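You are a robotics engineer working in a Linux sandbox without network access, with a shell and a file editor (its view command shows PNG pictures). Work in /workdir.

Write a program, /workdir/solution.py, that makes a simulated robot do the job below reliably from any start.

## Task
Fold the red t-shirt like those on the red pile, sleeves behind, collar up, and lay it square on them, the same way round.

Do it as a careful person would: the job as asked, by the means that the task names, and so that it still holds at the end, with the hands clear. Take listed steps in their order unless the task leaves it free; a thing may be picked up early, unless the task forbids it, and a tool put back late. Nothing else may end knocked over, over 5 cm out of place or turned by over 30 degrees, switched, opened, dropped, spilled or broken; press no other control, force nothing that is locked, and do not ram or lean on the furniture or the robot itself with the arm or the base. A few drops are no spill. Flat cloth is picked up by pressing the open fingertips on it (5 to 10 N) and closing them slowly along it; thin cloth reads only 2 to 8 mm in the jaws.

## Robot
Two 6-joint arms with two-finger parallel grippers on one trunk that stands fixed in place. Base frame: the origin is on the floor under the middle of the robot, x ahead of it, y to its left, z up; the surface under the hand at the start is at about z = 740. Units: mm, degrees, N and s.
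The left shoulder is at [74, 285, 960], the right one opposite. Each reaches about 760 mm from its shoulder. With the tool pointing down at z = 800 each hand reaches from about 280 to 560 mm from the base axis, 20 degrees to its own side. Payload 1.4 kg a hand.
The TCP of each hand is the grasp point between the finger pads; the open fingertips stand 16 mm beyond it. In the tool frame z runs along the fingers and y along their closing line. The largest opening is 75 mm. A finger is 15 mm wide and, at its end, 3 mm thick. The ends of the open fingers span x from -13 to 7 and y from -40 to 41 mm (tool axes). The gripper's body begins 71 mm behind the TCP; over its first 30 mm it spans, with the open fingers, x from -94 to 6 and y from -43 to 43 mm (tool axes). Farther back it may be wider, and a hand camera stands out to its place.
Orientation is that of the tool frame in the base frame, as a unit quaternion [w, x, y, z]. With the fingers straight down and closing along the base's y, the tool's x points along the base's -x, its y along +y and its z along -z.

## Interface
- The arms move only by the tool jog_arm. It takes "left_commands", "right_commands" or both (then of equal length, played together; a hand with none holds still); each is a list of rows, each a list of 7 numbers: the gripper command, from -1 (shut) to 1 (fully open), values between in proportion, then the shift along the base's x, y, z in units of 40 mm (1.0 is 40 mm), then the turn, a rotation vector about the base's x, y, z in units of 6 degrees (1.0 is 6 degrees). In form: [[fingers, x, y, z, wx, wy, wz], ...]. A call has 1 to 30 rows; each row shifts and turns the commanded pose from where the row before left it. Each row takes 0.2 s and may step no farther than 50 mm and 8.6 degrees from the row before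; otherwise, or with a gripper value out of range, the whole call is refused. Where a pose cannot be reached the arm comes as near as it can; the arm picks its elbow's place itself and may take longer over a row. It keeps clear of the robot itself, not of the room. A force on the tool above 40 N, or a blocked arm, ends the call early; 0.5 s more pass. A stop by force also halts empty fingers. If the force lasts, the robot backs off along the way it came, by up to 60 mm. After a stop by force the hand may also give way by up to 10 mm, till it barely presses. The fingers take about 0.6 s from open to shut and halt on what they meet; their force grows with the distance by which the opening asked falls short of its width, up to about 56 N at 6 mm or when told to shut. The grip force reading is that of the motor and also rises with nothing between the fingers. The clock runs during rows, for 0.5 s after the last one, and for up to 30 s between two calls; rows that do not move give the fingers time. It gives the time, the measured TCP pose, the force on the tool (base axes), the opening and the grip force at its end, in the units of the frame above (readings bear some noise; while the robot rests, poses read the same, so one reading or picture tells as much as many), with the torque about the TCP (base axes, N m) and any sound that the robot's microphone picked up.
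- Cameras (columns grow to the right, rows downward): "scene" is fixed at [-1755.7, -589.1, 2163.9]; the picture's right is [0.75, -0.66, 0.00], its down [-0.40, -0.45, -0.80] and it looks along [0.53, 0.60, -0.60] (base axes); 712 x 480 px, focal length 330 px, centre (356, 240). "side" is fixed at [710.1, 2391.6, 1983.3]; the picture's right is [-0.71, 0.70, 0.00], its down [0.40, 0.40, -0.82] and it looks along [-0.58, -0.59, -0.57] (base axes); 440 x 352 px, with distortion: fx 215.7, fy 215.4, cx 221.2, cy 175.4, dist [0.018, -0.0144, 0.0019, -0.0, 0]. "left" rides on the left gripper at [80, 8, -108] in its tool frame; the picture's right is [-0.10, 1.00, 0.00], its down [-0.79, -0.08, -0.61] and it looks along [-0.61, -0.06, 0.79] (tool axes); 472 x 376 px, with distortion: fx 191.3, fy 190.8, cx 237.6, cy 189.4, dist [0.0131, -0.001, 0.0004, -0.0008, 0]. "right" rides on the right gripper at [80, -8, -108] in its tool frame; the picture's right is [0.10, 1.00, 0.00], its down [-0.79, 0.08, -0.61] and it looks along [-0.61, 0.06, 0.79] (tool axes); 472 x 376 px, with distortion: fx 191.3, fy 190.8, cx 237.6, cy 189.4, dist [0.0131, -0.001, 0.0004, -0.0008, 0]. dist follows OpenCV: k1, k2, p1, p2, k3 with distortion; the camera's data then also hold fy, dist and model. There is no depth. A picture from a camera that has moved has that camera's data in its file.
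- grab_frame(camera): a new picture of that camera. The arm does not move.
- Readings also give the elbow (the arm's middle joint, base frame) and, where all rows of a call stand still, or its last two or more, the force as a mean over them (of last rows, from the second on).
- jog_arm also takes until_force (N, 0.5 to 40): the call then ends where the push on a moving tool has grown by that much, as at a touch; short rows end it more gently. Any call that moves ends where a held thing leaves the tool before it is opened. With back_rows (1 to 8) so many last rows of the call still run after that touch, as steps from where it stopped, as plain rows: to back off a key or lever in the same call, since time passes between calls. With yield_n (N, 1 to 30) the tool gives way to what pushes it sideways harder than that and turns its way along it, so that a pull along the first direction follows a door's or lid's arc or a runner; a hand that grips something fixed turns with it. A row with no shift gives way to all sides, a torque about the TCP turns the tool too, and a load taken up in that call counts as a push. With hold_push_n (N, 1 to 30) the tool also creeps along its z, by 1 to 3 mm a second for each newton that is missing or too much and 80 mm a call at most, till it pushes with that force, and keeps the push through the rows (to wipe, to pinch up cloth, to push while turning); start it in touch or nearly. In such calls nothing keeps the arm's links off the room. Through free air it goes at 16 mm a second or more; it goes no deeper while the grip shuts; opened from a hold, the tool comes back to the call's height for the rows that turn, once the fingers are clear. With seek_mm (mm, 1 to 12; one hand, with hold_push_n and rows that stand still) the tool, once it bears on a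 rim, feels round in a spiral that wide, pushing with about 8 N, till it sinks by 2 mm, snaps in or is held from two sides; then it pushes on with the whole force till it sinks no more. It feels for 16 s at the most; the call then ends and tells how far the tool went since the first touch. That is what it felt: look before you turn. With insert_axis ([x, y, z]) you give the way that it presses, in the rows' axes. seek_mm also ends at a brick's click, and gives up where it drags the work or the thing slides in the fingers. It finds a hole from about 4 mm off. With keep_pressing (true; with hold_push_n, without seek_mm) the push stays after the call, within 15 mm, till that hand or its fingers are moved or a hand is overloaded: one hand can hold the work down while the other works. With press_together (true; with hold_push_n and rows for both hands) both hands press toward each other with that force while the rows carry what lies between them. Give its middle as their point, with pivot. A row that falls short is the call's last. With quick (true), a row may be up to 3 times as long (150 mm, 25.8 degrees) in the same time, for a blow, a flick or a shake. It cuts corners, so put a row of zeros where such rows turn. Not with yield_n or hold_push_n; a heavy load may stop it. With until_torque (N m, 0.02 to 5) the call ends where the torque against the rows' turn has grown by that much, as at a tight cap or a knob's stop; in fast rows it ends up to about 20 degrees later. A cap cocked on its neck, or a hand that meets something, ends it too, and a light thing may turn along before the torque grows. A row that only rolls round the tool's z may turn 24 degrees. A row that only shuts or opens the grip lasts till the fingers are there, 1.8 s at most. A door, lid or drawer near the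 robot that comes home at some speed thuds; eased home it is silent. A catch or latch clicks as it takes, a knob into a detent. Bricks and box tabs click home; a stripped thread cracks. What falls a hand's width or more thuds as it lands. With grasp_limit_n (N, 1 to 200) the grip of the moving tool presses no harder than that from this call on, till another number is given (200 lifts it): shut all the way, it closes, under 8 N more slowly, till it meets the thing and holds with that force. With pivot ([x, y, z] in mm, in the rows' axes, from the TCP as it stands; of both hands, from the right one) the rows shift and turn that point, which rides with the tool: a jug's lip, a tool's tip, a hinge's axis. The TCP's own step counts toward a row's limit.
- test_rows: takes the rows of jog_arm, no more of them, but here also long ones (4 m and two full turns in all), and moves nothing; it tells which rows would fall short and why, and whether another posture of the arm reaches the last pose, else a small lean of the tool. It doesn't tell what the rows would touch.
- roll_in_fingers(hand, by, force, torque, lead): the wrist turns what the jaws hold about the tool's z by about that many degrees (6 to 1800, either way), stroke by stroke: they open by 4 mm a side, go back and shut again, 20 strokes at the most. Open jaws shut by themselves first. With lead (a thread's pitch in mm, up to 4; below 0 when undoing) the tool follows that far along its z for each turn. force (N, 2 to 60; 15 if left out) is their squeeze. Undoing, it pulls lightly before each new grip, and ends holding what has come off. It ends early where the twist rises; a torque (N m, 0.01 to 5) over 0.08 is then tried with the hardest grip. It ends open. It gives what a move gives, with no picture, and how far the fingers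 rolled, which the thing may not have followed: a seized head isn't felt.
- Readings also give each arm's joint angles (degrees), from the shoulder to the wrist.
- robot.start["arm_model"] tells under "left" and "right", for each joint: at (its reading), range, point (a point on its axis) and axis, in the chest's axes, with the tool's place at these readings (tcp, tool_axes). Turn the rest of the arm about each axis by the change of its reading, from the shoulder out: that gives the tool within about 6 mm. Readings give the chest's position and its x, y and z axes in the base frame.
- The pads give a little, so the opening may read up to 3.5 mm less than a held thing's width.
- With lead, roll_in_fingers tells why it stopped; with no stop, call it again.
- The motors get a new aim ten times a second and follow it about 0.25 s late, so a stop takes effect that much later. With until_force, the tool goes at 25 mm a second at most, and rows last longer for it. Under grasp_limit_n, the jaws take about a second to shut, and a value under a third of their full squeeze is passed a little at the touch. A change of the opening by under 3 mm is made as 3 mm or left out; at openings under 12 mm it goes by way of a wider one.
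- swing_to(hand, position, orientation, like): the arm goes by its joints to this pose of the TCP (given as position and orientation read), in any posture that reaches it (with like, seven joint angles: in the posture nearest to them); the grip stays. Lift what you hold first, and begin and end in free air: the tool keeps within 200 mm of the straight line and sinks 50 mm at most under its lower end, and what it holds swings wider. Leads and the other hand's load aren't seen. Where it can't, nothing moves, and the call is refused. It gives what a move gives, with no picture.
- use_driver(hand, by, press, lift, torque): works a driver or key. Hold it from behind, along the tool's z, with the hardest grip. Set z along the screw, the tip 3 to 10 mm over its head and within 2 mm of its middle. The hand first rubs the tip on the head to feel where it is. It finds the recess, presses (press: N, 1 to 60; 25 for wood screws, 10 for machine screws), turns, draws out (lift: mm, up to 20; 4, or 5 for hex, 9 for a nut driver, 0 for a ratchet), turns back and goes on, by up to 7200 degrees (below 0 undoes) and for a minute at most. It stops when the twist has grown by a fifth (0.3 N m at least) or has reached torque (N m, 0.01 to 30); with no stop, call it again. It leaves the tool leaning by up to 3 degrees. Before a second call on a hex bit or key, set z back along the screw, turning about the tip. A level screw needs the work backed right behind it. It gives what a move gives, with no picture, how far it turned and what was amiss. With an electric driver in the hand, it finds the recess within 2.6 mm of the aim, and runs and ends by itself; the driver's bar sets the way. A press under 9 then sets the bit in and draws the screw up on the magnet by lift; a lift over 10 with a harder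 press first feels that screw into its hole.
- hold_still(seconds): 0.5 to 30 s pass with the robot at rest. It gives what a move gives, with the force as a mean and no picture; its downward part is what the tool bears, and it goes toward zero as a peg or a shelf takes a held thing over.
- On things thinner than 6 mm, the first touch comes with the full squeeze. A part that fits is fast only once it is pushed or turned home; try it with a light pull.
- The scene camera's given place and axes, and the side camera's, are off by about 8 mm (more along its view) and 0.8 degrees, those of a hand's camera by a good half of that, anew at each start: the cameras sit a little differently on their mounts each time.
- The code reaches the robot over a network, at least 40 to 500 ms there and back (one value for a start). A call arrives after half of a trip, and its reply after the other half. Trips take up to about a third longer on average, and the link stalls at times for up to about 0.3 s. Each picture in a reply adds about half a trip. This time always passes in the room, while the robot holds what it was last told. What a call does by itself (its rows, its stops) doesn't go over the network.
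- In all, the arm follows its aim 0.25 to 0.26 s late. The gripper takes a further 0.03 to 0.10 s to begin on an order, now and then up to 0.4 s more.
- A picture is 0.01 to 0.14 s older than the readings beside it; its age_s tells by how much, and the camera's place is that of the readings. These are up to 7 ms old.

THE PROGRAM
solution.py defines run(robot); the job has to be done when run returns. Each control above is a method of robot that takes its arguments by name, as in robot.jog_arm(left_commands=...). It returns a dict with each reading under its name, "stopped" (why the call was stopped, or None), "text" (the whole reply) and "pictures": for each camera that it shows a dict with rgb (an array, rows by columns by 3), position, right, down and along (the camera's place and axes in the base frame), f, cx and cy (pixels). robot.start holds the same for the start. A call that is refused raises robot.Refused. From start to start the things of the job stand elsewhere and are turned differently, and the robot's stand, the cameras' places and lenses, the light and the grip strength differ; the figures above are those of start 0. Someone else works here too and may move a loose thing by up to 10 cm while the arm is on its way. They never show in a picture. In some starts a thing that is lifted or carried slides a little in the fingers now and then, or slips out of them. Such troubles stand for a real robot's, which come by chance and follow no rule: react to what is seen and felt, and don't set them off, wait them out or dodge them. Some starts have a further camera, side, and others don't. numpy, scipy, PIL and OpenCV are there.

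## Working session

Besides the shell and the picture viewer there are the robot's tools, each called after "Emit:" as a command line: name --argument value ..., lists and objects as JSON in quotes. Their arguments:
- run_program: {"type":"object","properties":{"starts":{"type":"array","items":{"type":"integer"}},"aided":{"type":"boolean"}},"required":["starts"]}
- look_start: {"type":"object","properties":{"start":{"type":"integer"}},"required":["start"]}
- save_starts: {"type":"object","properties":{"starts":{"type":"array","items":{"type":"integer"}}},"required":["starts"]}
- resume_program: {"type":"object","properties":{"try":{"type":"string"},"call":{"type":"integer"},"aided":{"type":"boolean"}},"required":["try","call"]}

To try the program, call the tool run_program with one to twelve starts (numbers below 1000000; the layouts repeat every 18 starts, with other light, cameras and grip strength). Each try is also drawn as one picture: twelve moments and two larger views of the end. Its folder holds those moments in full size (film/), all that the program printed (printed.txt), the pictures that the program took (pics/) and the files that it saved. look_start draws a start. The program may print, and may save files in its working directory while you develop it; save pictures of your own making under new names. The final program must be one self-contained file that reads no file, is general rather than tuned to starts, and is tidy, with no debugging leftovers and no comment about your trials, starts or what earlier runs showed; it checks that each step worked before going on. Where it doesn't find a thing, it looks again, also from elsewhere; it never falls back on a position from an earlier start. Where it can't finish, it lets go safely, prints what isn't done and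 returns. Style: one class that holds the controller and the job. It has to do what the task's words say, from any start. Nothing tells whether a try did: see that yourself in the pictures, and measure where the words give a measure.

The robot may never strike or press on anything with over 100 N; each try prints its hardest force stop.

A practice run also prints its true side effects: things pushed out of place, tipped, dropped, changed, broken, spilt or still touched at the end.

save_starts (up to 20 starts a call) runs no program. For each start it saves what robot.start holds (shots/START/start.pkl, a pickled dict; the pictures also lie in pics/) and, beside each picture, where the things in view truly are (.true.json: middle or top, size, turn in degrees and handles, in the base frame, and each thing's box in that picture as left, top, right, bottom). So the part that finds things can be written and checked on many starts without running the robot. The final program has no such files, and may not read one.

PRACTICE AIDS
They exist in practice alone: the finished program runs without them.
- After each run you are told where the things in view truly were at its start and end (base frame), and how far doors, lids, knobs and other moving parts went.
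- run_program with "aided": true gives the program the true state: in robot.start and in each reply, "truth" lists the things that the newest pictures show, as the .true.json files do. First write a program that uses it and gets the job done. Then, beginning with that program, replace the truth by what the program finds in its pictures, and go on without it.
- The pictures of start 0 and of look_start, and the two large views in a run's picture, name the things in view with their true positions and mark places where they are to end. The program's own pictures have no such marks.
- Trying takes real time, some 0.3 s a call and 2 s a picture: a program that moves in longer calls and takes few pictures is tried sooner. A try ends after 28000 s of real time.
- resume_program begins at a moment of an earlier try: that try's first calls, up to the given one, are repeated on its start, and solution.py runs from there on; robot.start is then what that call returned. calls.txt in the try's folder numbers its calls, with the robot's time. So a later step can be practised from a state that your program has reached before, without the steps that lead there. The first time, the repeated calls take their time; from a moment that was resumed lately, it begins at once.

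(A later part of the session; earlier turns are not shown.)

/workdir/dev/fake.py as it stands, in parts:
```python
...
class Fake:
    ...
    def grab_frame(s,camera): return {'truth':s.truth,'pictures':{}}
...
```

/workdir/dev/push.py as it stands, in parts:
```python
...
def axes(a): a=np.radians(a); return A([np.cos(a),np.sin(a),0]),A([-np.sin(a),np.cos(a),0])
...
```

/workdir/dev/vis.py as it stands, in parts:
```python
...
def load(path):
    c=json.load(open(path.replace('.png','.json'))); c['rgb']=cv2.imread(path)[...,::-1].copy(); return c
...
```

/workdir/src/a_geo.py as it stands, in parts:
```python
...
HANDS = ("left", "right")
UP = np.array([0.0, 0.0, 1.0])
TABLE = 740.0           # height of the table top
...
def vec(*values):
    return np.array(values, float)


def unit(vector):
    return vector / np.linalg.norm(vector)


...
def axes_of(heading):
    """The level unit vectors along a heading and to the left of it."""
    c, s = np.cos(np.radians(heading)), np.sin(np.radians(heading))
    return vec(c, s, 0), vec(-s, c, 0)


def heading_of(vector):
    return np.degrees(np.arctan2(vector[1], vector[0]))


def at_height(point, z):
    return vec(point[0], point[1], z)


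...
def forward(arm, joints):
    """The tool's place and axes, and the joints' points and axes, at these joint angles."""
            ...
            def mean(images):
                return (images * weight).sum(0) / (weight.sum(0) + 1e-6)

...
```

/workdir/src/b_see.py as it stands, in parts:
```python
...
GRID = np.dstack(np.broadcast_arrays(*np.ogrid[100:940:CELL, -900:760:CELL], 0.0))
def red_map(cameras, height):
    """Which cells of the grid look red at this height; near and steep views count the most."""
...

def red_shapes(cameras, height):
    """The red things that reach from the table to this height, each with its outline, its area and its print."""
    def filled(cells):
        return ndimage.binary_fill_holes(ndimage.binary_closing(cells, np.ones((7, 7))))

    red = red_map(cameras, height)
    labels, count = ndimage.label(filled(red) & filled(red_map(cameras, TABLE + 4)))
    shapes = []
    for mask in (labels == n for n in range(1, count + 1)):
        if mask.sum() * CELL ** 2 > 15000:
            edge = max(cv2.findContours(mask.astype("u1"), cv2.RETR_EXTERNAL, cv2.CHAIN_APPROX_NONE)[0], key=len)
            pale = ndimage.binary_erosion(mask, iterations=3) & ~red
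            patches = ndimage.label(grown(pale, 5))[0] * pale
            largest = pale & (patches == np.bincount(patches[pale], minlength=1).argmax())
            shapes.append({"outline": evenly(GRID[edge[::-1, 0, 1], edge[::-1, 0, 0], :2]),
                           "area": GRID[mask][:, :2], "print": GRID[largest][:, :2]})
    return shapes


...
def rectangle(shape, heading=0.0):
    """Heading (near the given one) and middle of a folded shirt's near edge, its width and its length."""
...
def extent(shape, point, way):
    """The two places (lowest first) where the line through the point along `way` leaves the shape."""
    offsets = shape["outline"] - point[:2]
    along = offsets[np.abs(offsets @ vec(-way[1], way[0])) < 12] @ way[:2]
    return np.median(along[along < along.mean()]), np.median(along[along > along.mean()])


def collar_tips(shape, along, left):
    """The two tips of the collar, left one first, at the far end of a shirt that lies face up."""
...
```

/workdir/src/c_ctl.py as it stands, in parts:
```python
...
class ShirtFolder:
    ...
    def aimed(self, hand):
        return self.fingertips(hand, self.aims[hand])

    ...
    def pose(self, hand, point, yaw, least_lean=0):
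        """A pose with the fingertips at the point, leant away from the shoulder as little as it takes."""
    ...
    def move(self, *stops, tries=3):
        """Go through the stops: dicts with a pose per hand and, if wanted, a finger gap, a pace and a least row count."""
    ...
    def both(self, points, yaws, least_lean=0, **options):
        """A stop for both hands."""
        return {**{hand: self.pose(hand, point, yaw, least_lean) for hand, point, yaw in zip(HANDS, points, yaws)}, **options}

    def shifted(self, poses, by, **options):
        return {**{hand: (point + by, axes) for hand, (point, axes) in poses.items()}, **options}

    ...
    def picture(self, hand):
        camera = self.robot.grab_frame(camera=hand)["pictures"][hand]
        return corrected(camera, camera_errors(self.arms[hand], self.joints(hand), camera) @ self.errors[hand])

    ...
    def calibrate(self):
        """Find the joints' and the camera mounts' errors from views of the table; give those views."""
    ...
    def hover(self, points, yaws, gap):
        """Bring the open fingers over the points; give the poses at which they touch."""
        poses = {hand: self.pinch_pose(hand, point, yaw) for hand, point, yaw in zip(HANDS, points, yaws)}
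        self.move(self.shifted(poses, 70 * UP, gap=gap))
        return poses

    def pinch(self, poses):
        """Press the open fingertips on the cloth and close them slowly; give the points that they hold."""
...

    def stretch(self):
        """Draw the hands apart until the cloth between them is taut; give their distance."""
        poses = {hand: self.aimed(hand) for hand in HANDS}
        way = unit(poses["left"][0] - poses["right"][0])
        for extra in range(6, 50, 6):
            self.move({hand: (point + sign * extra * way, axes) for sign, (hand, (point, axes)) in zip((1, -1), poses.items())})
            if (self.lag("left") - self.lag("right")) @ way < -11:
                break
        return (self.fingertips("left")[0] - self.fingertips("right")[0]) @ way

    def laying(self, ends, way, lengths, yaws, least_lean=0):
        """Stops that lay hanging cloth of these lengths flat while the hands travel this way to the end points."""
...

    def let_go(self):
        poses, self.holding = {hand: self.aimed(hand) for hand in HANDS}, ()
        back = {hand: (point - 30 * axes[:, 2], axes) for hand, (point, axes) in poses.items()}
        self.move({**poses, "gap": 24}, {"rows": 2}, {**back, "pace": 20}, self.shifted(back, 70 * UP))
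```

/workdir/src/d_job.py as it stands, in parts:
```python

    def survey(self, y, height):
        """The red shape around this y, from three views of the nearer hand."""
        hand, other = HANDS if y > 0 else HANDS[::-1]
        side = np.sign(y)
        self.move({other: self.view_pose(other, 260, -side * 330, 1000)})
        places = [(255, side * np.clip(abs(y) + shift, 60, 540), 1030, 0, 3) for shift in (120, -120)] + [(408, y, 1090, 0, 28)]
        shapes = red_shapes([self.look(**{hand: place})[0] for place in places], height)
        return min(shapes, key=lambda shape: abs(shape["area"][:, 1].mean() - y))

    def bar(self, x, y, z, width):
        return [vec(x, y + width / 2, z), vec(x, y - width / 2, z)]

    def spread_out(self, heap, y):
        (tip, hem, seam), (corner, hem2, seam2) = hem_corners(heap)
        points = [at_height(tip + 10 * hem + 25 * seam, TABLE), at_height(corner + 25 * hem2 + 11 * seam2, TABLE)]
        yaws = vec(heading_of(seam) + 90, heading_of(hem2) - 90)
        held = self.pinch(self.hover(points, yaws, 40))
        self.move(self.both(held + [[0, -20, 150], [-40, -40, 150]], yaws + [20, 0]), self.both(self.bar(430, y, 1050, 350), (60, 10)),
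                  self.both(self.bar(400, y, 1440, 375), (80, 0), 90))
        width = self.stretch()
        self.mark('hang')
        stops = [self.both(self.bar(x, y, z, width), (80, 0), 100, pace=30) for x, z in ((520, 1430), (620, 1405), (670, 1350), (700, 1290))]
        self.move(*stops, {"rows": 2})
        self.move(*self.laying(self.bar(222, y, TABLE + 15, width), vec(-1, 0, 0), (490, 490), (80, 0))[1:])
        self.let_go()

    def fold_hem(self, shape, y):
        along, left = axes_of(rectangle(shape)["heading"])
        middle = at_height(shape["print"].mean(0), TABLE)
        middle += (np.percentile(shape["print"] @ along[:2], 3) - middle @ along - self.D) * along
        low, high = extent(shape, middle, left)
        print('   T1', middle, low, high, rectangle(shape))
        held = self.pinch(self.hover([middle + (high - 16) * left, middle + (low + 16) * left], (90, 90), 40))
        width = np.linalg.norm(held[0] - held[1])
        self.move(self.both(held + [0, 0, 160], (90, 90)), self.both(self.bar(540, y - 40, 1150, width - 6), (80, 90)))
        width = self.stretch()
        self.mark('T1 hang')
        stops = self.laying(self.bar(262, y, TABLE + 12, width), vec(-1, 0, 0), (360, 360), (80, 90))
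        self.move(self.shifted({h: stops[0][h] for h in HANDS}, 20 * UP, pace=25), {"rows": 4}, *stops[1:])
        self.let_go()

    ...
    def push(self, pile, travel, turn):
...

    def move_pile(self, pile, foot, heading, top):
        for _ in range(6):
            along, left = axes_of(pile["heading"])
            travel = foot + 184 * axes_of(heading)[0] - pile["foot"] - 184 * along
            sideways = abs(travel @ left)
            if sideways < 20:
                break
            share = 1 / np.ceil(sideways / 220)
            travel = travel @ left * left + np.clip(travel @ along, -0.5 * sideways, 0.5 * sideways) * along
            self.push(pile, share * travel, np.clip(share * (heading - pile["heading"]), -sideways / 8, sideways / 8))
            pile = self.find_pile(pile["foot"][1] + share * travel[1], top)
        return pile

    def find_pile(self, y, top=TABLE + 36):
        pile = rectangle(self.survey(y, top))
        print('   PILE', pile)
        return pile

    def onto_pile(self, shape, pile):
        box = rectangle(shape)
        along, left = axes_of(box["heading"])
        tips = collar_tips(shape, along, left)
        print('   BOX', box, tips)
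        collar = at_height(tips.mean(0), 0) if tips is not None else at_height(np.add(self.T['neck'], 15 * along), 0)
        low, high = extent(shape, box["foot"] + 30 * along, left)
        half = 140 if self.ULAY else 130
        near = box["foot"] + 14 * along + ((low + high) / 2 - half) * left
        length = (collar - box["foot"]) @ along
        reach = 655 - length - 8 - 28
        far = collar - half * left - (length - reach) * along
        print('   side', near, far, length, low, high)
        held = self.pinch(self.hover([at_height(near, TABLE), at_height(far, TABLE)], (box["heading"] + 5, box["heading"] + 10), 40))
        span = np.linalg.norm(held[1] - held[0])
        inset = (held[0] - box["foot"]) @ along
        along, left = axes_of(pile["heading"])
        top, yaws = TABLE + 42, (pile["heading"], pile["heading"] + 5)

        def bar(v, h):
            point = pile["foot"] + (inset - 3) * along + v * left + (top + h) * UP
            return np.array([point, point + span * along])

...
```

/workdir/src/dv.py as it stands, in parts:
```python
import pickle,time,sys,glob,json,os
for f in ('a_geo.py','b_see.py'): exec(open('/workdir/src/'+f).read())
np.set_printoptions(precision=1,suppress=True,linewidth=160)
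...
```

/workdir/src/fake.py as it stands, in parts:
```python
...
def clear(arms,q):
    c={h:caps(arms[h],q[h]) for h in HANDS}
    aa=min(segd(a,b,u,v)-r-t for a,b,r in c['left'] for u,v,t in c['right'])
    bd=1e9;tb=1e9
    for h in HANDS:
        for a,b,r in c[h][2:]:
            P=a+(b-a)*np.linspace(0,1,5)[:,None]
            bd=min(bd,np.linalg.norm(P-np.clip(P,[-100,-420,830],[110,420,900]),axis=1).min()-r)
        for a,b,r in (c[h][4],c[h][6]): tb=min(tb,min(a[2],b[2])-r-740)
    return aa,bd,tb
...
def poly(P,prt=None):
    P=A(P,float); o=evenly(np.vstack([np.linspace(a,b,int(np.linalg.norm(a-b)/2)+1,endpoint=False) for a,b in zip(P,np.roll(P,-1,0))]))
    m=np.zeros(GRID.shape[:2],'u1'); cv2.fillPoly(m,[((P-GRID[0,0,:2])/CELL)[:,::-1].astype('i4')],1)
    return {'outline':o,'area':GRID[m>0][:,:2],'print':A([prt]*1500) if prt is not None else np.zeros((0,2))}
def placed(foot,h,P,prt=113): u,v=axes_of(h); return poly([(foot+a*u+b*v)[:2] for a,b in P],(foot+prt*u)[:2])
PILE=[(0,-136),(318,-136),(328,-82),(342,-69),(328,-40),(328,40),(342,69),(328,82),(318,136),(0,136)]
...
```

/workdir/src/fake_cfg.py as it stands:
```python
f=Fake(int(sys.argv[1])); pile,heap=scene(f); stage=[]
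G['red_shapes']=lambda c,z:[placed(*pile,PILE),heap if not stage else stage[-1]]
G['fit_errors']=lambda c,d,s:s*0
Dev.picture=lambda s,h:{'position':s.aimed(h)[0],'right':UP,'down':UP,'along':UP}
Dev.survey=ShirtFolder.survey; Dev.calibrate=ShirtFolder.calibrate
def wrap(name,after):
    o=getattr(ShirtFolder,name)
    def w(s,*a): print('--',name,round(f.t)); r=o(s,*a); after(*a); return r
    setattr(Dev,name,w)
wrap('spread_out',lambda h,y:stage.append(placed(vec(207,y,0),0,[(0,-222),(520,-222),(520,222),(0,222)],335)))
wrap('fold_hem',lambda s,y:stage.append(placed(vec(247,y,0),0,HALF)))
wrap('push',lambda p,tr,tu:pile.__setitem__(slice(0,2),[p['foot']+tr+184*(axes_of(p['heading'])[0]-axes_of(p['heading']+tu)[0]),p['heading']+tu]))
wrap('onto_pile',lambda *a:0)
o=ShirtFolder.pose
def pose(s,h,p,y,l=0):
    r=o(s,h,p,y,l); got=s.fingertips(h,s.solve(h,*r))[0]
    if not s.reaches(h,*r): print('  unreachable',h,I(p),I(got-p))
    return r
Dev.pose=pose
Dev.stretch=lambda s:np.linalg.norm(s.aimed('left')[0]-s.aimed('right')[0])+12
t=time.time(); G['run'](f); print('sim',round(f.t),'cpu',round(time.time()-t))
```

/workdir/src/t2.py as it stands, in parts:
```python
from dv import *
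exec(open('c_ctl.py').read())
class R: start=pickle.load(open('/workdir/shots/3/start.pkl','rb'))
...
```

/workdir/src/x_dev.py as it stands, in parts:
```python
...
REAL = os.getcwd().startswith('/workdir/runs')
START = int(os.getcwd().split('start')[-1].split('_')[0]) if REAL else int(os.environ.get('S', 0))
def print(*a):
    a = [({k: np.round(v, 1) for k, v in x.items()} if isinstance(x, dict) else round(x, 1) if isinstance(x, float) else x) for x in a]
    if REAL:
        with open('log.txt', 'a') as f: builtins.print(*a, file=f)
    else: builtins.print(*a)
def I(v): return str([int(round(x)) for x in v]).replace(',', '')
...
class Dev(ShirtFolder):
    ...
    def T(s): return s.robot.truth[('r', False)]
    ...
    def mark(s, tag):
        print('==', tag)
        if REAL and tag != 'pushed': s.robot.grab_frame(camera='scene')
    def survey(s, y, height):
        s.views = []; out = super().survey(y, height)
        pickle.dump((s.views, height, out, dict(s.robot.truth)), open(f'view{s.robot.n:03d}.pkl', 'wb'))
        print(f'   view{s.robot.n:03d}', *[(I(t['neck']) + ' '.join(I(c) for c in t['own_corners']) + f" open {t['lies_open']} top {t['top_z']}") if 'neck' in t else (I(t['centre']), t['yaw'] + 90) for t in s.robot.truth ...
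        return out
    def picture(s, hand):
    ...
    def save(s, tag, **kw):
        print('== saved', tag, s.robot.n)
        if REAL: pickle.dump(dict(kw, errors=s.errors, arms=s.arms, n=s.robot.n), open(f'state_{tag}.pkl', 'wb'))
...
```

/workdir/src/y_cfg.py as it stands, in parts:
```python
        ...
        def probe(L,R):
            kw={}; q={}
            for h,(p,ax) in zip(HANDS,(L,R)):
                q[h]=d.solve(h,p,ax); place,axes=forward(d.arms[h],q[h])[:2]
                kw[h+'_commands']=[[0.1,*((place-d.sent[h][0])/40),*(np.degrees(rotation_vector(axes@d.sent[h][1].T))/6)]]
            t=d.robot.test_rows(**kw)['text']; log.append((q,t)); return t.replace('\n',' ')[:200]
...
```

```bash
cd /workdir; cut -c1-230 runs/021_start0/log.txt; cut -c1-200 runs/021_start3/log.txt
```

```text
20 0 [0 0] [10 15] every row is in reach
20 70 [0 0] [10 15] every row is in reach
20 0 [0 0] [25 15] every row is in reach
20 70 [0 0] [25 15] every row is in reach
20 0 [0 0] [40 15] every row is in reach
20 70 [0 0] [40 15] every row is in reach
20 0 [30 0] [10 15] every row is in reach
20 70 [30 0] [10 15] every row is in reach
20 0 [30 0] [25 15] every row is in reach
20 70 [30 0] [25 15] every row is in reach
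20 0 [30 0] [40 15] every row is in reach
20 70 [30 0] [40 15] every row is in reach
60 0 [0 0] [10 20] every row is in reach
60 70 [0 0] [10 20] every row is in reach
60 0 [0 0] [25 20] every row is in reach
60 70 [0 0] [25 20] every row is in reach
60 0 [0 0] [40 20] every row is in reach
60 70 [0 0] [40 20] every row is in reach
60 0 [30 0] [10 20] every row is in reach
60 70 [30 0] [10 20] every row is in reach
60 0 [30 0] [25 20] every row is in reach
60 70 [30 0] [25 20] every row is in reach
60 0 [30 0] [40 20] every row is in reach
60 70 [30 0] [40 20] every row is in reach
100 0 [0 0] [15 25] every row is in reach
100 70 [0 0] [15 25] every row is in reach
100 0 [0 0] [25 25] every row is in reach
100 70 [0 0] [25 25] every row is in reach
100 0 [0 0] [40 25] every row is in reach
100 70 [0 0] [40 25] every row is in reach
100 0 [30 0] [15 25] every row is in reach
100 70 [30 0] [15 25] every row is in reach
100 0 [30 0] [25 25] every row is in reach
100 70 [30 0] [25 25] every row is in reach
100 0 [30 0] [40 25] every row is in reach
100 70 [30 0] [40 25] every row is in reach
262 -290 795 [-26 30] [0 0] right hand would fall short: row 1 (row 1: the arm would meet the other arm; short by 53.0 mm and 5.0 degrees; another posture of the arm reaches the last pose)
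262 -290 795 [-26 30] [35 0] right hand would fall short: row 1 (row 1: the arm would meet the other arm; short by 65.0 mm and 13.0 degrees; another posture of the arm reaches the last pose)
262 -290 795 [2 25] [0 0] every row is in reach
262 -290 795 [2 25] [35 0] every row is in reach
262 -290 795 [29 20] [0 0] every row is in reach
262 -290 795 [29 20] [35 0] every row is in reach
300 -290 795 [-24 35] [0 0] left hand would fall short: row 1 (row 1: the arm would meet the other arm; short by 121.0 mm and 16.0 degrees; another posture of the arm reaches the last pose) right hand
300 -290 795 [-24 35] [35 0] left hand would fall short: row 1 (row 1: the arm would meet the other arm; short by 118.0 mm and 15.0 degrees; another posture of the arm reaches the last pose) right han
300 -290 795 [3 30] [0 0] right hand would fall short: row 1 (row 1: the arm would meet the other arm; short by 70.0 mm and 6.0 degrees; another posture of the arm reaches the last pose)
300 -290 795 [3 30] [35 0] right hand would fall short: row 1 (row 1: the arm would meet the other arm; short by 73.0 mm and 14.0 degrees; another posture of the arm reaches the last pose)
300 -290 795 [29 25] [0 0] right hand would fall short: row 1 (row 1: the arm would meet the other arm; short by 52.0 mm and 5.0 degrees; another posture of the arm reaches the last pose)
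300 -290 795 [29 25] [35 0] right hand would fall short: row 1 (row 1: the arm would meet the other arm; short by 57.0 mm and 11.0 degrees; another posture of the arm reaches the last pose)
262 -330 795 [-22 40] [0 0] left hand would fall short: row 1 (row 1: the arm would meet the robot's body; short by 15.0 mm and 2.0 degrees; no clear posture reaches the last pose from here; it does w
262 -330 795 [-22 40] [35 0] left hand would fall short: row 1 (row 1: the arm would meet the robot's body; short by 15.0 mm and 2.0 degrees; no clear posture reaches the last pose from here; it does 
262 -330 795 [3 35] [0 0] every row is in reach
262 -330 795 [3 35] [35 0] every row is in reach
262 -330 795 [28 30] [0 0] every row is in reach
262 -330 795 [28 30] [35 0] every row is in reach
300 -330 795 [-20 45] [0 0] right hand would fall short: row 1 (row 1: the arm would meet the other arm; short by 70.0 mm and 7.0 degrees; another posture of the arm reaches the last pose)
300 -330 795 [-20 45] [35 0] left hand would fall short: row 1 (row 1: the arm would meet the other arm; short by 123.0 mm and 17.0 degrees; another posture of the arm reaches the last pose) right han
300 -330 795 [5 40] [0 0] right hand would fall short: row 1 (row 1: the arm would meet the other arm; short by 51.0 mm and 5.0 degrees; another posture of the arm reaches the last pose)
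300 -330 795 [5 40] [35 0] right hand would fall short: row 1 (row 1: the arm would meet the other arm; short by 60.0 mm and 11.0 degrees; another posture of the arm reaches the last pose)
300 -330 795 [28 35] [0 0] right hand would fall short: row 1 (row 1: the arm would meet the other arm; short by 25.0 mm and 2.0 degrees; another posture of the arm reaches the last pose)
300 -330 795 [28 35] [35 0] right hand would fall short: row 1 (row 1: the arm would meet the other arm; short by 28.0 mm and 5.0 degrees; another posture of the arm reaches the last pose)
262 -370 795 [-18 50] [0 0] left hand would fall short: row 1 (row 1: the arm would meet the robot's body; short by 48.0 mm and 6.0 degrees; no clear posture reaches the last pose from here; it does w
262 -370 795 [-18 50] [35 0] left hand would fall short: row 1 (row 1: the arm would meet the robot's body; short by 48.0 mm and 6.0 degrees; no clear posture reaches the last pose from here; it does 
262 -370 795 [5 45] [0 0] left hand would fall short: row 1 (row 1: the arm would meet the robot's body; short by 14.0 mm and 1.0 degrees; no clear posture reaches the last pose from here)
262 -370 795 [5 45] [35 0] left hand would fall short: row 1 (row 1: the arm would meet the robot's body; short by 14.0 mm and 1.0 degrees; no clear posture reaches the last pose from here)
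262 -370 795 [27 40] [0 0] every row is in reach
262 -370 795 [27 40] [35 0] every row is in reach
300 -370 795 [-14 55] [0 0] right hand would fall short: row 1 (row 1: the arm would meet the other arm; short by 35.0 mm and 3.0 degrees; another posture of the arm reaches the last pose)
300 -370 795 [-14 55] [35 0] left hand would fall short: row 1 (row 1: the arm would meet the other arm; short by 72.0 mm and 11.0 degrees; another posture of the arm reaches the last pose) right hand
300 -370 795 [7 50] [0 0] right hand would fall short: row 1 (row 1: the arm would meet the other arm; short by 6.0 mm and 0.0 degrees; another posture of the arm reaches the last pose)
300 -370 795 [7 50] [35 0] every row is in reach
300 -370 795 [27 45] [0 0] every row is in reach
300 -370 795 [27 45] [35 0] every row is in reach
262 -150 1000 [-28 20] [-1 20] left hand would fall short: row 1 (row 1: the arm would meet the other arm; short by 8.0 mm and 5.0 degrees; no clear posture reaches the last pose from here; it does wi
262 -150 1000 [-28 20] [36 20] left hand would fall short: row 1 (row 1: the arm would meet the other arm; short by 6.0 mm and 3.0 degrees; no clear posture reaches the last pose from here; it does wi
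262 -150 1000 [1 20] [-1 20] every row is in reach
262 -150 1000 [1 20] [36 20] every row is in reach
262 -150 1000 [30 15] [-1 20] every row is in reach
262 -150 1000 [30 15] [36 20] every row is in reach
300 -150 1000 [-27 25] [-2 25] every row is in reach
300 -150 1000 [-27 25] [37 25] left hand would fall short: row 1 (row 1: the arm would meet the other arm; short by 12.0 mm and 6.0 degrees; another posture of the arm reaches the last pose) right han
300 -150 1000 [1 20] [-2 25] every row is in reach
300 -150 1000 [1 20] [37 25] every row is in reach
300 -150 1000 [30 15] [-2 25] every row is in reach
300 -150 1000 [30 15] [37 25] every row is in reach
262 -230 1270 [3 75] [-12 65] every row is in reach
262 -230 1270 [3 75] [58 65] every row is in reach
262 -230 1270 [13 70] [-12 65] every row is in reach
262 -230 1270 [13 70] [58 65] every row is in reach
262 -230 1270 [24 70] [-12 65] every row is in reach
262 -230 1270 [24 70] [58 65] every row is in reach
300 -230 1270 [11 80] [-15 70] every row is in reach
300 -230 1270 [11 80] [58 65] every row is in reach
300 -230 1270 [18 75] [-15 70] every row is in reach
300 -230 1270 [18 75] [58 65] every row is in reach
300 -230 1270 [26 70] [-15 70] every row is in reach
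300 -230 1270 [26 70] [58 65] every row is in reach
262 -50 1050 [-28 20] [-4 30] every row is in reach
262 -50 1050 [-28 20] [36 35] every row is in reach
262 -50 1050 [1 15] [-4 30] every row is in reach
262 -50 1050 [1 15] [36 35] every row is in reach
262 -50 1050 [30 15] [-4 30] every row is in reach
262 -50 1050 [30 15] [36 35] every row is in reach
300 -50 1050 [-29 20] [-7 40] every row is in reach
300 -50 1050 [-29 20] [37 40] every row is in reach
300 -50 1050 [2 20] [-7 40] every row is in reach
300 -50 1050 [2 20] [37 40] every row is in reach
300 -50 1050 [30 15] [-7 40] every row is in reach
300 -50 1050 [30 15] [37 40] every row is in reach
262 100 1150 [-27 35] [-19 60] every row is in reach
262 100 1150 [-27 35] [28 60] every row is in reach
262 100 1150 [6 35] [-19 60] every row is in reach
262 100 1150 [6 35] [28 60] every row is in reach
262 100 1150 [32 30] [-19 60] every row is in reach
262 100 1150 [32 30] [28 60] every row is in reach
300 100 1150 [-28 35] [-23 65] every row is in reach
300 100 1150 [-28 35] [29 65] every row is in reach
300 100 1150 [6 35] [-23 65] every row is in reach
300 100 1150 [6 35] [29 65] every row is in reach
300 100 1150 [33 30] [-23 65] every row is in reach
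300 100 1150 [33 30] [29 65] every row is in reach
```

```bash
cd /workdir/src; cat > t5.py <<'E'
from dv import *
A=np.array
arms,log=pickle.load(open('/workdir/runs/021_start3/probe.pkl','rb'))
def segd(p,q,r,s):
    t=np.linspace(0,1,15)[:,None]; a=p+(q-p)*t; b=r+(s-r)*t
    return np.linalg.norm(a[:,None]-b[None],axis=2).min()
N='base upper fore wrist body finger cam'.split()
def caps(arm,q):
    p,R,P,Ax=forward(arm,q)
    return [(P[0],P[1],45),(P[1],P[2],42),(P[2],P[3],42),(P[3],p+R@A([-44,0,-150]),45),(p+R@A([-44,0,-150]),p+R@A([-44,0,-85]),50),(p+R@A([-30,0,-70]),p,22),(p+R@A([0,0,-130]),p+R@A([80,0,-115]),28)]
for q,t in log[:48:2]:
    c={h:caps(arms[h],q[h]) for h in HANDS}
    d=sorted((round(segd(a,b,u,v)-r-s),N[i],N[j]) for i,(a,b,r) in enumerate(c['left']) for j,(u,v,s) in enumerate(c['right']))
    print(forward(arms['left'],q['left'])[0].round(),d[:3],t[:90].replace('\n',' '))
q=log[8][0]
for h in HANDS: print(forward(arms[h],q[h])[2].round())
E
python3 t5.py
```

```text
[ 259. -282.  809.] [(26, 'wrist', 'upper'), (31, 'fore', 'upper'), (38, 'body', 'upper')] right hand would fall short: row 1 (row 1: the arm would meet the other arm; short by 53.0
[ 260. -284.  809.] [(33, 'wrist', 'upper'), (37, 'fore', 'upper'), (43, 'cam', 'upper')] every row is in reach
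[ 260. -285.  810.] [(16, 'cam', 'upper'), (32, 'cam', 'base'), (35, 'wrist', 'upper')] every row is in reach
[ 297. -281.  808.] [(18, 'body', 'upper'), (20, 'wrist', 'upper'), (32, 'body', 'fore')] left hand would fall short: row 1 (row 1: the arm would meet the other arm; short by 121.0
[ 297. -283.  809.] [(27, 'wrist', 'upper'), (28, 'body', 'upper'), (35, 'wrist', 'fore')] right hand would fall short: row 1 (row 1: the arm would meet the other arm; short by 70.0
[ 297. -284.  810.] [(13, 'cam', 'upper'), (32, 'wrist', 'upper'), (37, 'body', 'upper')] right hand would fall short: row 1 (row 1: the arm would meet the other arm; short by 52.0
[ 259. -320.  807.] [(37, 'wrist', 'upper'), (42, 'body', 'upper'), (47, 'fore', 'upper')] left hand would fall short: row 1 (row 1: the arm would meet the robot's body; short by 15
[ 259. -321.  808.] [(38, 'cam', 'base'), (42, 'cam', 'upper'), (44, 'wrist', 'upper')] every row is in reach
[ 260. -322.  809.] [(17, 'cam', 'upper'), (29, 'cam', 'base'), (46, 'wrist', 'upper')] every row is in reach
[ 296. -319.  806.] [(27, 'body', 'upper'), (31, 'wrist', 'upper'), (48, 'body', 'fore')] right hand would fall short: row 1 (row 1: the arm would meet the other arm; short by 70.0
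[ 296. -320.  807.] [(37, 'body', 'upper'), (39, 'wrist', 'upper'), (52, 'body', 'fore')] right hand would fall short: row 1 (row 1: the arm would meet the other arm; short by 51.0
[ 297. -321.  808.] [(17, 'cam', 'upper'), (45, 'wrist', 'upper'), (46, 'body', 'upper')] right hand would fall short: row 1 (row 1: the arm would meet the other arm; short by 25.0
[ 258. -358.  805.] [(46, 'wrist', 'upper'), (47, 'body', 'upper'), (57, 'fore', 'upper')] left hand would fall short: row 1 (row 1: the arm would meet the robot's body; short by 48
[ 259. -359.  806.] [(36, 'cam', 'base'), (48, 'cam', 'upper'), (54, 'wrist', 'upper')] left hand would fall short: row 1 (row 1: the arm would meet the robot's body; short by 14
[ 259. -360.  807.] [(24, 'cam', 'upper'), (31, 'cam', 'base'), (56, 'wrist', 'upper')] every row is in reach
[ 296. -358.  804.] [(38, 'body', 'upper'), (42, 'wrist', 'upper'), (65, 'body', 'fore')] right hand would fall short: row 1 (row 1: the arm would meet the other arm; short by 35.0
[ 296. -358.  805.] [(48, 'body', 'upper'), (51, 'wrist', 'upper'), (64, 'cam', 'upper')] right hand would fall short: row 1 (row 1: the arm would meet the other arm; short by 6.0 
[ 296. -359.  806.] [(27, 'cam', 'upper'), (56, 'body', 'upper'), (57, 'wrist', 'upper')] every row is in reach
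[ 260. -145. 1015.] [(22, 'body', 'fore'), (24, 'body', 'cam'), (28, 'wrist', 'fore')] left hand would fall short: row 1 (row 1: the arm would meet the other arm; short by 8.0 m
[ 260. -145. 1015.] [(25, 'body', 'cam'), (42, 'body', 'fore'), (48, 'wrist', 'fore')] every row is in reach
[ 260. -146. 1015.] [(31, 'cam', 'upper'), (33, 'body', 'cam'), (42, 'cam', 'fore')] every row is in reach
[ 297. -144. 1015.] [(26, 'body', 'fore'), (27, 'body', 'cam'), (35, 'wrist', 'fore')] every row is in reach
[ 297. -145. 1015.] [(22, 'body', 'cam'), (35, 'body', 'fore'), (41, 'wrist', 'fore')] every row is in reach
[ 298. -146. 1015.] [(25, 'cam', 'upper'), (29, 'cam', 'fore'), (30, 'body', 'cam')] every row is in reach
[[  60.  300.  919.]
 [  69.  282.  960.]
 [ 181.   56. 1038.]
 [ 292. -170. 1025.]
 [ 324. -234.  981.]
 [ 315. -220.  930.]]
[[  60. -300.  919.]
 [  80. -300.  960.]
 [ 330. -295. 1043.]
 [ 583. -290. 1052.]
 [ 622. -289.  978.]
 [ 583. -290.  942.]]
```

```bash
cd /workdir/src; python3 - <<'E'
p='b_see.py'; s=open(p).read()
s=s.replace('''def red_shapes(cameras, height):
    """The red things that reach from the table to this height, each with its outline, its area and its print."""''','''def red_shapes(cameras, height, span=(-np.inf, np.inf)):
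    """The red things of this height within this span of y, each with its outline, its area and its print."""''')
s=s.replace('''    labels, count = ndimage.label(filled(red) & filled(red_map(cameras, TABLE + 4)))''','''    within = (GRID[..., 1] > span[0]) & (GRID[..., 1] < span[1])
    labels, count = ndimage.label(filled(red) & filled(red_map(cameras, TABLE + 4)) & within)''')
s+='''

def print_lines(shape, heading):
    """The heading, near the given one, at which the print's straight lines stand out most sharply."""
    def sharpness(angle):
        across = shape["print"] @ axes_of(angle)[1][:2]
        counts = ndimage.gaussian_filter1d(np.bincount((across - across.min()).astype(int) + 5).astype(float), 2)
        return (counts ** 2).sum()

    return max(heading + np.arange(-25, 25.1, 0.5), key=sharpness)
'''
open(p,'w').write(s)
p='c_ctl.py'; s=open(p).read()
s=s.replace('''        return {**{hand: self.pose(hand, point, yaw, least_lean) for hand, point, yaw in zip(HANDS, points, yaws)}, **options}''','''        leans = np.broadcast_to(least_lean, 2)
        return {**{hand: self.pose(hand, *wanted) for hand, *wanted in zip(HANDS, points, yaws, leans)}, **options}''')
s=s.replace('''    def let_go(self):
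        poses, self.holding = {hand: self.aimed(hand) for hand in HANDS}, ()
        back = {hand: (point - 30 * axes[:, 2], axes) for hand, (point, axes) in poses.items()}
        self.move({**poses, "gap": 24}, {"rows": 2}, {**back, "pace": 20}, self.shifted(back, 70 * UP))''','''    def let_go(self, sweep=0 * UP):
        poses, self.holding = {hand: self.aimed(hand) for hand in HANDS}, ()
        back = {hand: (point + sweep - 30 * axes[:, 2], axes) for hand, (point, axes) in poses.items()}
        self.move({**poses, "gap": 24}, {"rows": 2}, self.shifted(poses, sweep, pace=10), {**back, "pace": 20}, self.shifted(back, 70 * UP))''')
open(p,'w').write(s)

p='d_job.py'; s=open(p).read()
s=s.replace("def survey(self, y, height):","def survey(self, y, height, span=(-np.inf, np.inf)):").replace("for place in places], height)","for place in places], height, span)")
old=s[s.index("        self.move(self.both(held + [[0, -20, 150]"):s.index("        low, high = extent(shape, middle, left)")]
new='''        drop = np.array([-self.SHEAR * UP, 0 * UP])
        self.move(self.both(held + [[0, -20, 150], [-40, -40, 150]], yaws + [20, 0]), self.both(self.bar(430, y, 1050, 350), (60, 10)),
                  self.both(self.bar(400, y, 1440, 390) + drop, (80, 0), 90))
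        width = self.stretch(-15)
        self.mark('hang')
        stops = [self.both(self.bar(x, y, z, width) + drop, (80, 0), 100, pace=30) for x, z in ((520, 1430), (620, 1405), (670, 1350), (700, 1290))]
        self.move(*stops, {"rows": 2})
        ends = self.bar(225, y, TABLE + 15, width) + [[self.SHEAR, 0, 0], [0, 0, 0]]
        self.move(*self.laying(ends, vec(-1, 0, 0), (490 - self.SHEAR, 490), (80, 0))[1:])
        self.let_go()

    def fold_hem(self, shape, y):
        weft = print_lines(shape, 90) - 90
        along, left = axes_of(0.8 * weft)
        middle = at_height(shape["print"].mean(0), TABLE)
        middle += (np.percentile(shape["print"] @ along[:2], 3) - middle @ along - self.D) * along
        print('   weft', weft, 'warp', print_lines(shape, 0))
'''
s=s.replace(old,new)
s=s.replace("        return [vec(x, y + width / 2, z), vec(x, y - width / 2, z)]","        return np.array([[x, y + width / 2, z], [x, y - width / 2, z]])")
s=s.replace("self.both(self.bar(540, y - 40, 1150, width - 6), (80, 90))","self.both(self.bar(540, y - 40, 1150, max(width, 395)), (80, 90))")
old=s[s.index("    def move_pile"):]
new='''    def move_pile(self, pile, foot, heading, top):
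        for _ in range(6):
            along, left = axes_of(pile["heading"])
            travel = foot + 184 * axes_of(heading)[0] - pile["foot"] - 184 * along
            sideways = abs(travel @ left)
            if sideways < 20:
                break
            share = 1 / np.ceil(sideways / 170)
            travel = travel @ left * left + np.clip(1.3 * travel @ along, -0.5 * sideways, 0.5 * sideways) * along
            self.push(pile, share * travel, np.clip(share * (heading - pile["heading"]), -sideways / 8, sideways / 8))
            pile = self.find_pile(pile["foot"][1] + share * travel[1], top, pile["width"])
        return pile

    def find_pile(self, y, top=TABLE + 36, width=None):
        pile = rectangle(self.survey(y, top, (-np.inf, y + 200)))
        print('   PILE', pile)
        if width:
            pile["foot"] += (width - pile["width"]) / 2 * axes_of(pile["heading"])[1]
            pile["width"] = width
        return pile

    def onto_pile(self, shape, pile):
        box = rectangle(shape)
        along, left = axes_of(box["heading"])
        tips = collar_tips(shape, along, left)
        print('   BOX', box, tips, 'weft', print_lines(shape, 90) - 90, 'warp', print_lines(shape, 0))
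        collar = at_height(tips.mean(0), 0) if tips is not None else at_height(np.add(self.T['neck'], 15 * along), 0)
        chest = at_height(shape["print"].mean(0), 0)
        axis, across = axes_of(heading_of(collar - chest))
        length = (collar - box["foot"]) @ along
        side = chest - self.HALF * across
        near, far = (side + (distance - (side - box["foot"]) @ along) / (axis @ along) * axis for distance in (14, 610 - length))
        print('   side', near, far, length, heading_of(axis))
        held = self.pinch(self.hover([at_height(near, TABLE), at_height(far, TABLE)], (15, 30), 38))
        span = np.linalg.norm(held[1] - held[0])
        inset = (held[0] - box["foot"]) @ along
        along, left = axes_of(pile["heading"])
        top, yaws = TABLE + 42, (15, 25)

        def bar(v, h):
            point = pile["foot"] + (inset - 3) * along + v * left + (top + h) * UP
            return np.array([point, point + span * along])

        self.move(self.both(held + [0, 20, 150], yaws), self.both(bar(300, 400), yaws), self.both(bar(160, 560), yaws))
        span = self.stretch()
        self.mark('side hang')
        if self.ULAY:
            self.move(self.both(bar(-50, 560), yaws, pace=30), {"rows": 5},
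                      self.both(bar(-40, 490), yaws, pace=25), self.both(bar(15, 415), yaws, pace=25), self.both(bar(80, 345), yaws, pace=25),
                      self.both(bar(self.TURN[0], self.TURN[1]), yaws, pace=20), {"rows": 3})
            self.mark('reverse')
            self.move(*self.laying(bar(-125, 14), -left, (self.TURN[1] - 14,) * 2, yaws, (30, 0))[1:])
            self.mark('down')
            self.let_go(-self.SWEEP * left)
            return
        self.move(*self.laying(bar(-135, 14), -left, (365, 365), yaws, (30, 0))[1:])
        self.let_go(-self.SWEEP * left)
        self.survey(pile["foot"][1], TABLE + 46)
        self.move(self.both(bar(130, 150), yaws))
        held = self.pinch(self.hover(bar(115, -3), (10, 15), 32))
        span = np.linalg.norm(held[1] - held[0]) + 8
        self.move(self.both(bar(85, 115), yaws), self.both(bar(10, 215), yaws), self.both(bar(-80, 262), yaws, pace=30), {"rows": 3})
        self.mark('tuck')
        self.move(self.both(bar(-70, 235), yaws, pace=25), self.both(bar(95, 60), yaws, pace=30), self.both(bar(124, 18), yaws, pace=15))
        self.let_go()

    def job(self):
        cameras = self.calibrate()
        shapes = red_shapes(cameras, TABLE + 4)
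        heap = max(shapes, key=lambda shape: shape["area"][:, 1].mean())
        home = rectangle(min(red_shapes(cameras, TABLE + 36), key=lambda shape: shape["area"][:, 1].mean()))
        print('   HOME', home)
        y = max(90, home["foot"][1] + 137 + 340 * max(0, np.sin(np.radians(home["heading"]))) + 310)
        self.spread_out(heap, y)
        self.save('spread', home=home, y=y)
        self.fold_hem(self.survey(y, TABLE + 5), 230)
        self.save('T1', home=home)
        pile = home = self.find_pile(home["foot"][1])
        pile = self.move_pile(pile, vec(255, -200, 0), -3, TABLE + 36)
        shape = self.survey(230, TABLE + 10, (pile["foot"][1] + 150, np.inf))
        self.save('pushed', home=home, pile=pile, shape=shape)
        self.finish(home, pile, shape)

    def finish(self, home, pile, shape):
        self.onto_pile(shape, pile)
        self.save('laid', home=home, pile=pile)
        self.survey(-200, TABLE + 50)
        self.move_pile(pile, home["foot"], home["heading"], TABLE + 50)
'''
s=s.replace(old,new); open(p,'w').write(s)
p='c_ctl.py'; s=open(p).read()
s=s.replace('''    def stretch(self):
        """Draw the hands apart until the cloth between them is taut; give their distance."""
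        poses = {hand: self.aimed(hand) for hand in HANDS}
        way = unit(poses["left"][0] - poses["right"][0])
        for extra in range(6, 50, 6):''','''    def stretch(self, more=0):
        """Draw the hands apart until the cloth between them is taut; give their level distance."""
        poses = {hand: self.aimed(hand) for hand in HANDS}
        way = unit(at_height(poses["left"][0] - poses["right"][0], 0))
        for extra in range(6, 50, 6):''').replace("def stretch(self, more=0)","def stretch(self)")
open(p,'w').write(s)
p='d_job.py'; s=open(p).read(); s=s.replace("self.stretch(-15)","self.stretch()"); open(p,'w').write(s)
p='x_dev.py'; s=open(p).read()
s=s.replace("def survey(s, y, height):\n        s.views = []; out = super().survey(y, height)","def survey(s, y, height, *a):\n        s.views = []; out = super().survey(y, height, *a)")
s=s.replace("        if REAL and tag != 'pushed': s.robot.grab_frame(camera='scene')","""        if REAL and tag != 'pushed':
            s.robot.grab_frame(camera='scene')
            if 'side' in s.robot.start['pictures'] and tag in ('side hang', 'reverse', 'tuck'): s.robot.grab_frame(camera='side')
            if tag in ('side hang', 'reverse', 'down', 'tuck'):
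                s.views = []; [s.picture(h) for h in HANDS]; pickle.dump((s.views, 786, None, dict(s.robot.truth)), open(f'mark{s.robot.n:03d}.pkl', 'wb'))
            print('   truth', I(s.T['neck']), *[I(c) for c in s.T['own_corners']])""")
open(p,'w').write(s)
E
cat > y_cfg.py <<'E'
def configure(d):
    d.D, d.SHEAR, d.HALF, d.TURN = 62, 60, 140, (150, 275)
    d.ULAY = START in (3, 10, 0)
    d.SWEEP = 0 if START in (0,) else 20
E
sed -i "s/lambda c,z:\[placed/lambda c,z,*a:[placed/" fake_cfg.py
sed -i "s/'print':A(\[prt\]\*1500) if/'print':A([prt])+A([(a,b) for a in (-50,0,50) for b in range(-50,50)]+[(a,b) for a in range(-50,50) for b in (-50,50)]) if/" fake.py
sh ../mk; for n in 9 10; do python3 fake.py $n; done 2>&1 | cut -c1-220
python3 - <<'E'
from dv import *
for p in ('0/view040','9/view040','10/view041','3/view042','0/view064','9/view064','10/view064','3/view064'):
    s=pickle.load(open(f'/workdir/runs/020_start{p}.pkl','rb'))[2]; print(p,print_lines(s,90)-90,print_lines(s,0))
E
```

```text
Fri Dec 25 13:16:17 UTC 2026
   HOME {'heading': -1.0, 'foot': array([ 379. , -516.8,    0. ]), 'width': 272.0, 'length': 341.2}
-- spread_out 16
[13: arm 228 body 192 table 105 dq 22] [552 321 827] [610 1 827]
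   pinch at [554 322 741][4 5] [619 4 744][19 35]
== hang
[2: arm 250 body 7 table 66 dq 4] [285 293 771] [225 -113 771]
[8: arm 250 body 7 table 66 dq 10] [285 293 871] [225 -113 871]
== saved spread 13
-- fold_hem 47
   weft 0.0 warp 0.0
   T1 [430.   89.7 740. ] -221.7 222.3 {'heading': 0.0, 'foot': array([207.,  90.,   0.]), 'width': 444.0, 'length': 520.0}
   pinch at [430 296 740][90 0] [430 -116 740][90 0]
== T1 hang
== saved T1 23
   PILE {'heading': -1.0, 'foot': array([ 379. , -516.8,    0. ]), 'width': 272.0, 'length': 341.2}
-- push 74
   push [ 563. -520.    0.] [-74.3 155.4   0. ] -1.0 69.8
   lean 44 24 14.0
== pushed
   PILE {'heading': -2.0, 'foot': array([ 304.8, -358.2,    0. ]), 'width': 272.0, 'length': 341.2}
-- push 90
   push [ 488.7 -364.6    0. ] [-66.5 155.6   0. ] -1.0 65.5
   lean 8 0 56.8
== pushed
   PILE {'heading': -3.0, 'foot': array([ 238.4, -199.4,    0. ]), 'width': 272.0, 'length': 341.2}
== saved pushed 45
-- onto_pile 112
   BOX {'heading': 0.0, 'foot': array([247., 230.,   0.]), 'width': 444.0, 'length': 349.1} [[596.1 298.7]
 [596.1 161.2]] weft 0.0 warp 0.0
   side [261.   89.6   0. ] [507.9  89.9   0. ] 349.1 0.1
[12: arm 43 body 56 table 121 dq 23] [261 90 826] [502 86 827]
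   pinch at [261 90 740][15 0] [508 90 743][30 25]
[13: arm 45 body 42 table 36 dq 7] [258 93 741] [498 83 742]
== side hang
[29: arm -12 body 6 table 93 dq 5] [237 -327 810] [497 -348 812]
[10: arm -51 body 1 table 89 dq 9] [231 -332 905] [496 -368 912]
[16: arm -12 body 81 table 194 dq 22] [258 330 1016] [496 -368 912]
[10: arm 30 body 129 table 243 dq 12] [253 -70 948] [507 -85 947]
[2: arm 24 body 74 table 160 dq 8] [252 -85 865] [509 -99 866]
   pinch at [252 -85 779][10 0] [510 -99 780][15 5]
[13: arm 26 body 33 table 75 dq 8] [250 -80 780] [504 -101 781]
[14: arm 12 body 40 table 108 dq 11] [239 -270 1056] [501 -294 1059]
== tuck
[15: arm 10 body 44 table 111 dq 9] [252 -76 816] [516 -90 816]
[8: arm 29 body 44 table 111 dq 7] [252 -76 916] [513 -92 916]
== saved laid 60
[9: arm 388 body 166 table 232 dq 24] [258 330 1016] [254 -320 1046]
-- push 163
   push [ 422.2 -209.     0. ] [  67.7 -155.4    0. ] 1.0 -70.3
   lean 0 0 64.0
== pushed
   PILE {'heading': -2.0, 'foot': array([ 306. , -357.9,    0. ]), 'width': 272.0, 'length': 341.2}
-- push 179
   push [ 489.9 -364.4    0. ] [  71.1 -155.6    0. ] 1.0 -70.3
   lean 0 0 64.0
== pushed
   PILE {'heading': -1.0, 'foot': array([ 377. , -516.7,    0. ]), 'width': 272.0, 'length': 341.2}
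sim 195 cpu 26
   HOME {'heading': 19.0, 'foot': array([ 313.9, -510.2,    0. ]), 'width': 272.0, 'length': 341.2}
-- spread_out 15
[14: arm 225 body 178 table 118 dq 21] [437 382 826] [533 71 827]
   pinch at [437 382 740][11 0] [541 74 744][26 30]
== hang
[2: arm 250 body 7 table 66 dq 4] [285 293 771] [225 -113 771]
[8: arm 250 body 7 table 66 dq 10] [285 293 871] [225 -113 871]
== saved spread 13
-- fold_hem 47
   weft 0.0 warp 0.0
   T1 [430.   89.7 740. ] -221.7 222.3 {'heading': 0.0, 'foot': array([207.,  90.,   0.]), 'width': 444.0, 'length': 520.0}
   pinch at [430 296 740][90 0] [430 -116 740][90 0]
== T1 hang
== saved T1 23
   PILE {'heading': 19.0, 'foot': array([ 313.9, -510.2,    0. ]), 'width': 272.0, 'length': 341.2}
-- push 74
   push [ 487.9 -450.4    0. ] [-20.1 121.9   0. ] -11.0 -34.5
   lean 8 12 56.8
== pushed
   PILE {'heading': 8.0, 'foot': array([ 285.6, -354. ,    0. ]), 'width': 272.0, 'length': 341.2}
-- push 88
   push [ 467.8 -328.4    0. ] [-32.7 118.3   0. ] -11.0 7.2
   lean 0 0 64.0
== pushed
   PILE {'heading': -3.0, 'foot': array([ 251.3, -200.5,    0. ]), 'width': 272.0, 'length': 341.2}
== saved pushed 43
-- onto_pile 109
   BOX {'heading': 0.0, 'foot': array([247., 230.,   0.]), 'width': 444.0, 'length': 349.1} [[596.1 298.7]
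 [596.1 161.2]] weft 0.0 warp 0.0
   side [261.   89.6   0. ] [507.9  89.9   0. ] 349.1 0.1
[12: arm 43 body 56 table 121 dq 23] [261 90 826] [502 86 827]
   pinch at [261 90 740][15 0] [508 90 743][30 25]
[13: arm 45 body 42 table 36 dq 7] [258 93 741] [498 83 742]
== side hang
[30: arm -9 body 210 table 349 dq 7] [265 -48 1072] [517 -69 1070]
== reverse
[18: arm -4 body 18 table 94 dq 14] [250 -318 810] [511 -339 812]
== down
[10: arm -43 body 13 table 90 dq 8] [244 -323 906] [510 -359 912]
== saved laid 50
[15: arm -3 body 85 table 196 dq 23] [258 330 1016] [510 -359 912]
[7: arm 507 body 166 table 228 dq 20] [258 330 1016] [254 -320 1046]
-- push 141
   push [ 435.1 -210.1    0. ] [  36.2 -120.6    0. ] 11.0 -60.0
   lean 0 0 64.0
== pushed
   PILE {'heading': 8.0, 'foot': array([ 289.1, -356.3,    0. ]), 'width': 272.0, 'length': 341.2}
-- push 157
   push [ 471.3 -330.8    0. ] [  16.6 -119.6   -0. ] 11.0 -11.2
   lean 0 0 64.0
== pushed
   PILE {'heading': 19.0, 'foot': array([ 313.9, -510.2,    0. ]), 'width': 272.0, 'length': 341.2}
sim 173 cpu 24
0/view040 21.5 7.5
9/view040 25.0 4.0
10/view041 14.0 4.5
3/view042 17.5 8.0
0/view064 4.0 3.5
9/view064 3.0 2.5
10/view064 8.5 6.0
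3/view064 10.0 5.0
```

```bash
cd /workdir/src; python3 - <<'E'
p='c_ctl.py'; s=open(p).read()
old=s[s.index("        back = {hand: (point + sweep"):]
new='''        back = [{hand: (point + sweep - by * axes[:, 2], axes) for hand, (point, axes) in poses.items()} for by in (0, 30, 100)]
        self.move({**poses, "gap": 24}, {"rows": 2}, {**back[0], "pace": 10}, {**back[1], "pace": 20}, back[2])
'''
s=s.replace(old,new); open(p,'w').write(s)
p='d_job.py'; s=open(p).read()
s=s.replace("0.8 * weft","0.5 * weft").replace("yaws, (30, 0))","yaws, (self.LEAN, 0))").replace("vec(255, -200, 0)","vec(275, -185, 0)").replace("TABLE + 5), 230)","TABLE + 5), 240)").replace("self.survey(230,","self.survey(240,")
s=s.replace("self.both(bar(self.TURN[0], self.TURN[1]), yaws, pace=20)","self.both(bar(self.TURN[0], self.TURN[1]), yaws, (self.LEAN, 0), pace=20)")
s=s.replace("self.both(bar(80, 345), yaws, pace=25)","self.both(bar(80, 345), yaws, (self.LEAN, 0), pace=25)")
s=s.replace("self.move(self.both(bar(85, 115), yaws), self.both(bar(10, 215), yaws), self.both(bar(-80, 262), yaws, pace=30)","self.move(self.both(bar(85, 115), yaws, (15, 0)), self.both(bar(10, 215), yaws, (35, 0)), self.both(bar(-80, 262), yaws, (45, 0), pace=30)")
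s=s.replace("self.move(self.both(bar(-70, 235), yaws, pace=25), self.both(bar(95, 60), yaws, pace=30)","self.move(self.both(bar(-70, 235), yaws, (45, 0), pace=25), self.both(bar(95, 60), yaws, (20, 0), pace=30)")
s=s.replace("self.both(bar(124, 18), yaws, pace=15)","self.both(bar(124, 18), yaws, (15, 0), pace=15)")
open(p,'w').write(s)
p='fake.py'; s=open(p).read()
s=s.replace("aa=min(segd(a,b,u,v)-r-t for a,b,r in c['left'] for u,v,t in c['right'])","aa=min(segd(a,b,u,v)-r-t+(18 if 6 in (i,j) else 0) for i,(a,b,r) in enumerate(c['left']) for j,(u,v,t) in enumerate(c['right']))")
open(p,'w').write(s)
E
sed -i 's/    d.SWEEP = .*/&\n    d.LEAN = 45/' y_cfg.py
sh ../mk; for n in 9 10; do python3 fake.py $n | sed -n '/onto_pile/,/saved laid/p'; done 2>&1 | cut -c1-220
```

```text
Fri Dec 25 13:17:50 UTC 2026
-- onto_pile 113
   BOX {'heading': 0.0, 'foot': array([247., 240.,   0.]), 'width': 444.0, 'length': 349.1} [[596.1 308.7]
 [596.1 171.2]] weft 0.0 warp 0.0
   side [261.   99.6   0. ] [507.9  99.9   0. ] 349.1 0.1
[12: arm 51 body 56 table 121 dq 24] [261 100 826] [502 96 827]
   pinch at [261 100 740][15 0] [508 100 743][30 25]
== side hang
[29: arm 46 body 19 table 79 dq 9] [259 -309 807] [521 -333 812]
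[10: arm 41 body 12 table 79 dq 9] [236 -262 878] [520 -353 912]
[7: arm 510 body 166 table 229 dq 21] [258 330 1016] [254 -305 1046]
[9: arm 31 body 152 table 243 dq 13] [277 -55 948] [530 -71 947]
[2: arm 23 body 90 table 160 dq 8] [276 -70 865] [532 -84 866]
   pinch at [276 -70 779][10 0] [535 -84 780][15 10]
[13: arm 25 body 57 table 75 dq 6] [274 -66 780] [527 -86 781]
[14: arm 27 body 58 table 109 dq 7] [262 -254 1055] [524 -279 1059]
== tuck
[15: arm 31 body 47 table 111 dq 6] [274 -58 815] [538 -77 815]
== saved laid 60
-- onto_pile 109
   BOX {'heading': 0.0, 'foot': array([247., 240.,   0.]), 'width': 444.0, 'length': 349.1} [[596.1 308.7]
 [596.1 171.2]] weft 0.0 warp 0.0
   side [261.   99.6   0. ] [507.9  99.9   0. ] 349.1 0.1
[12: arm 51 body 56 table 121 dq 24] [261 100 826] [502 96 827]
   pinch at [261 100 740][15 0] [508 100 743][30 25]
== side hang
[30: arm -5 body 209 table 337 dq 15] [283 -26 1068] [538 -54 1069]
== reverse
== down
[10: arm 49 body 21 table 80 dq 9] [246 -253 878] [532 -344 912]
== saved laid 50
```

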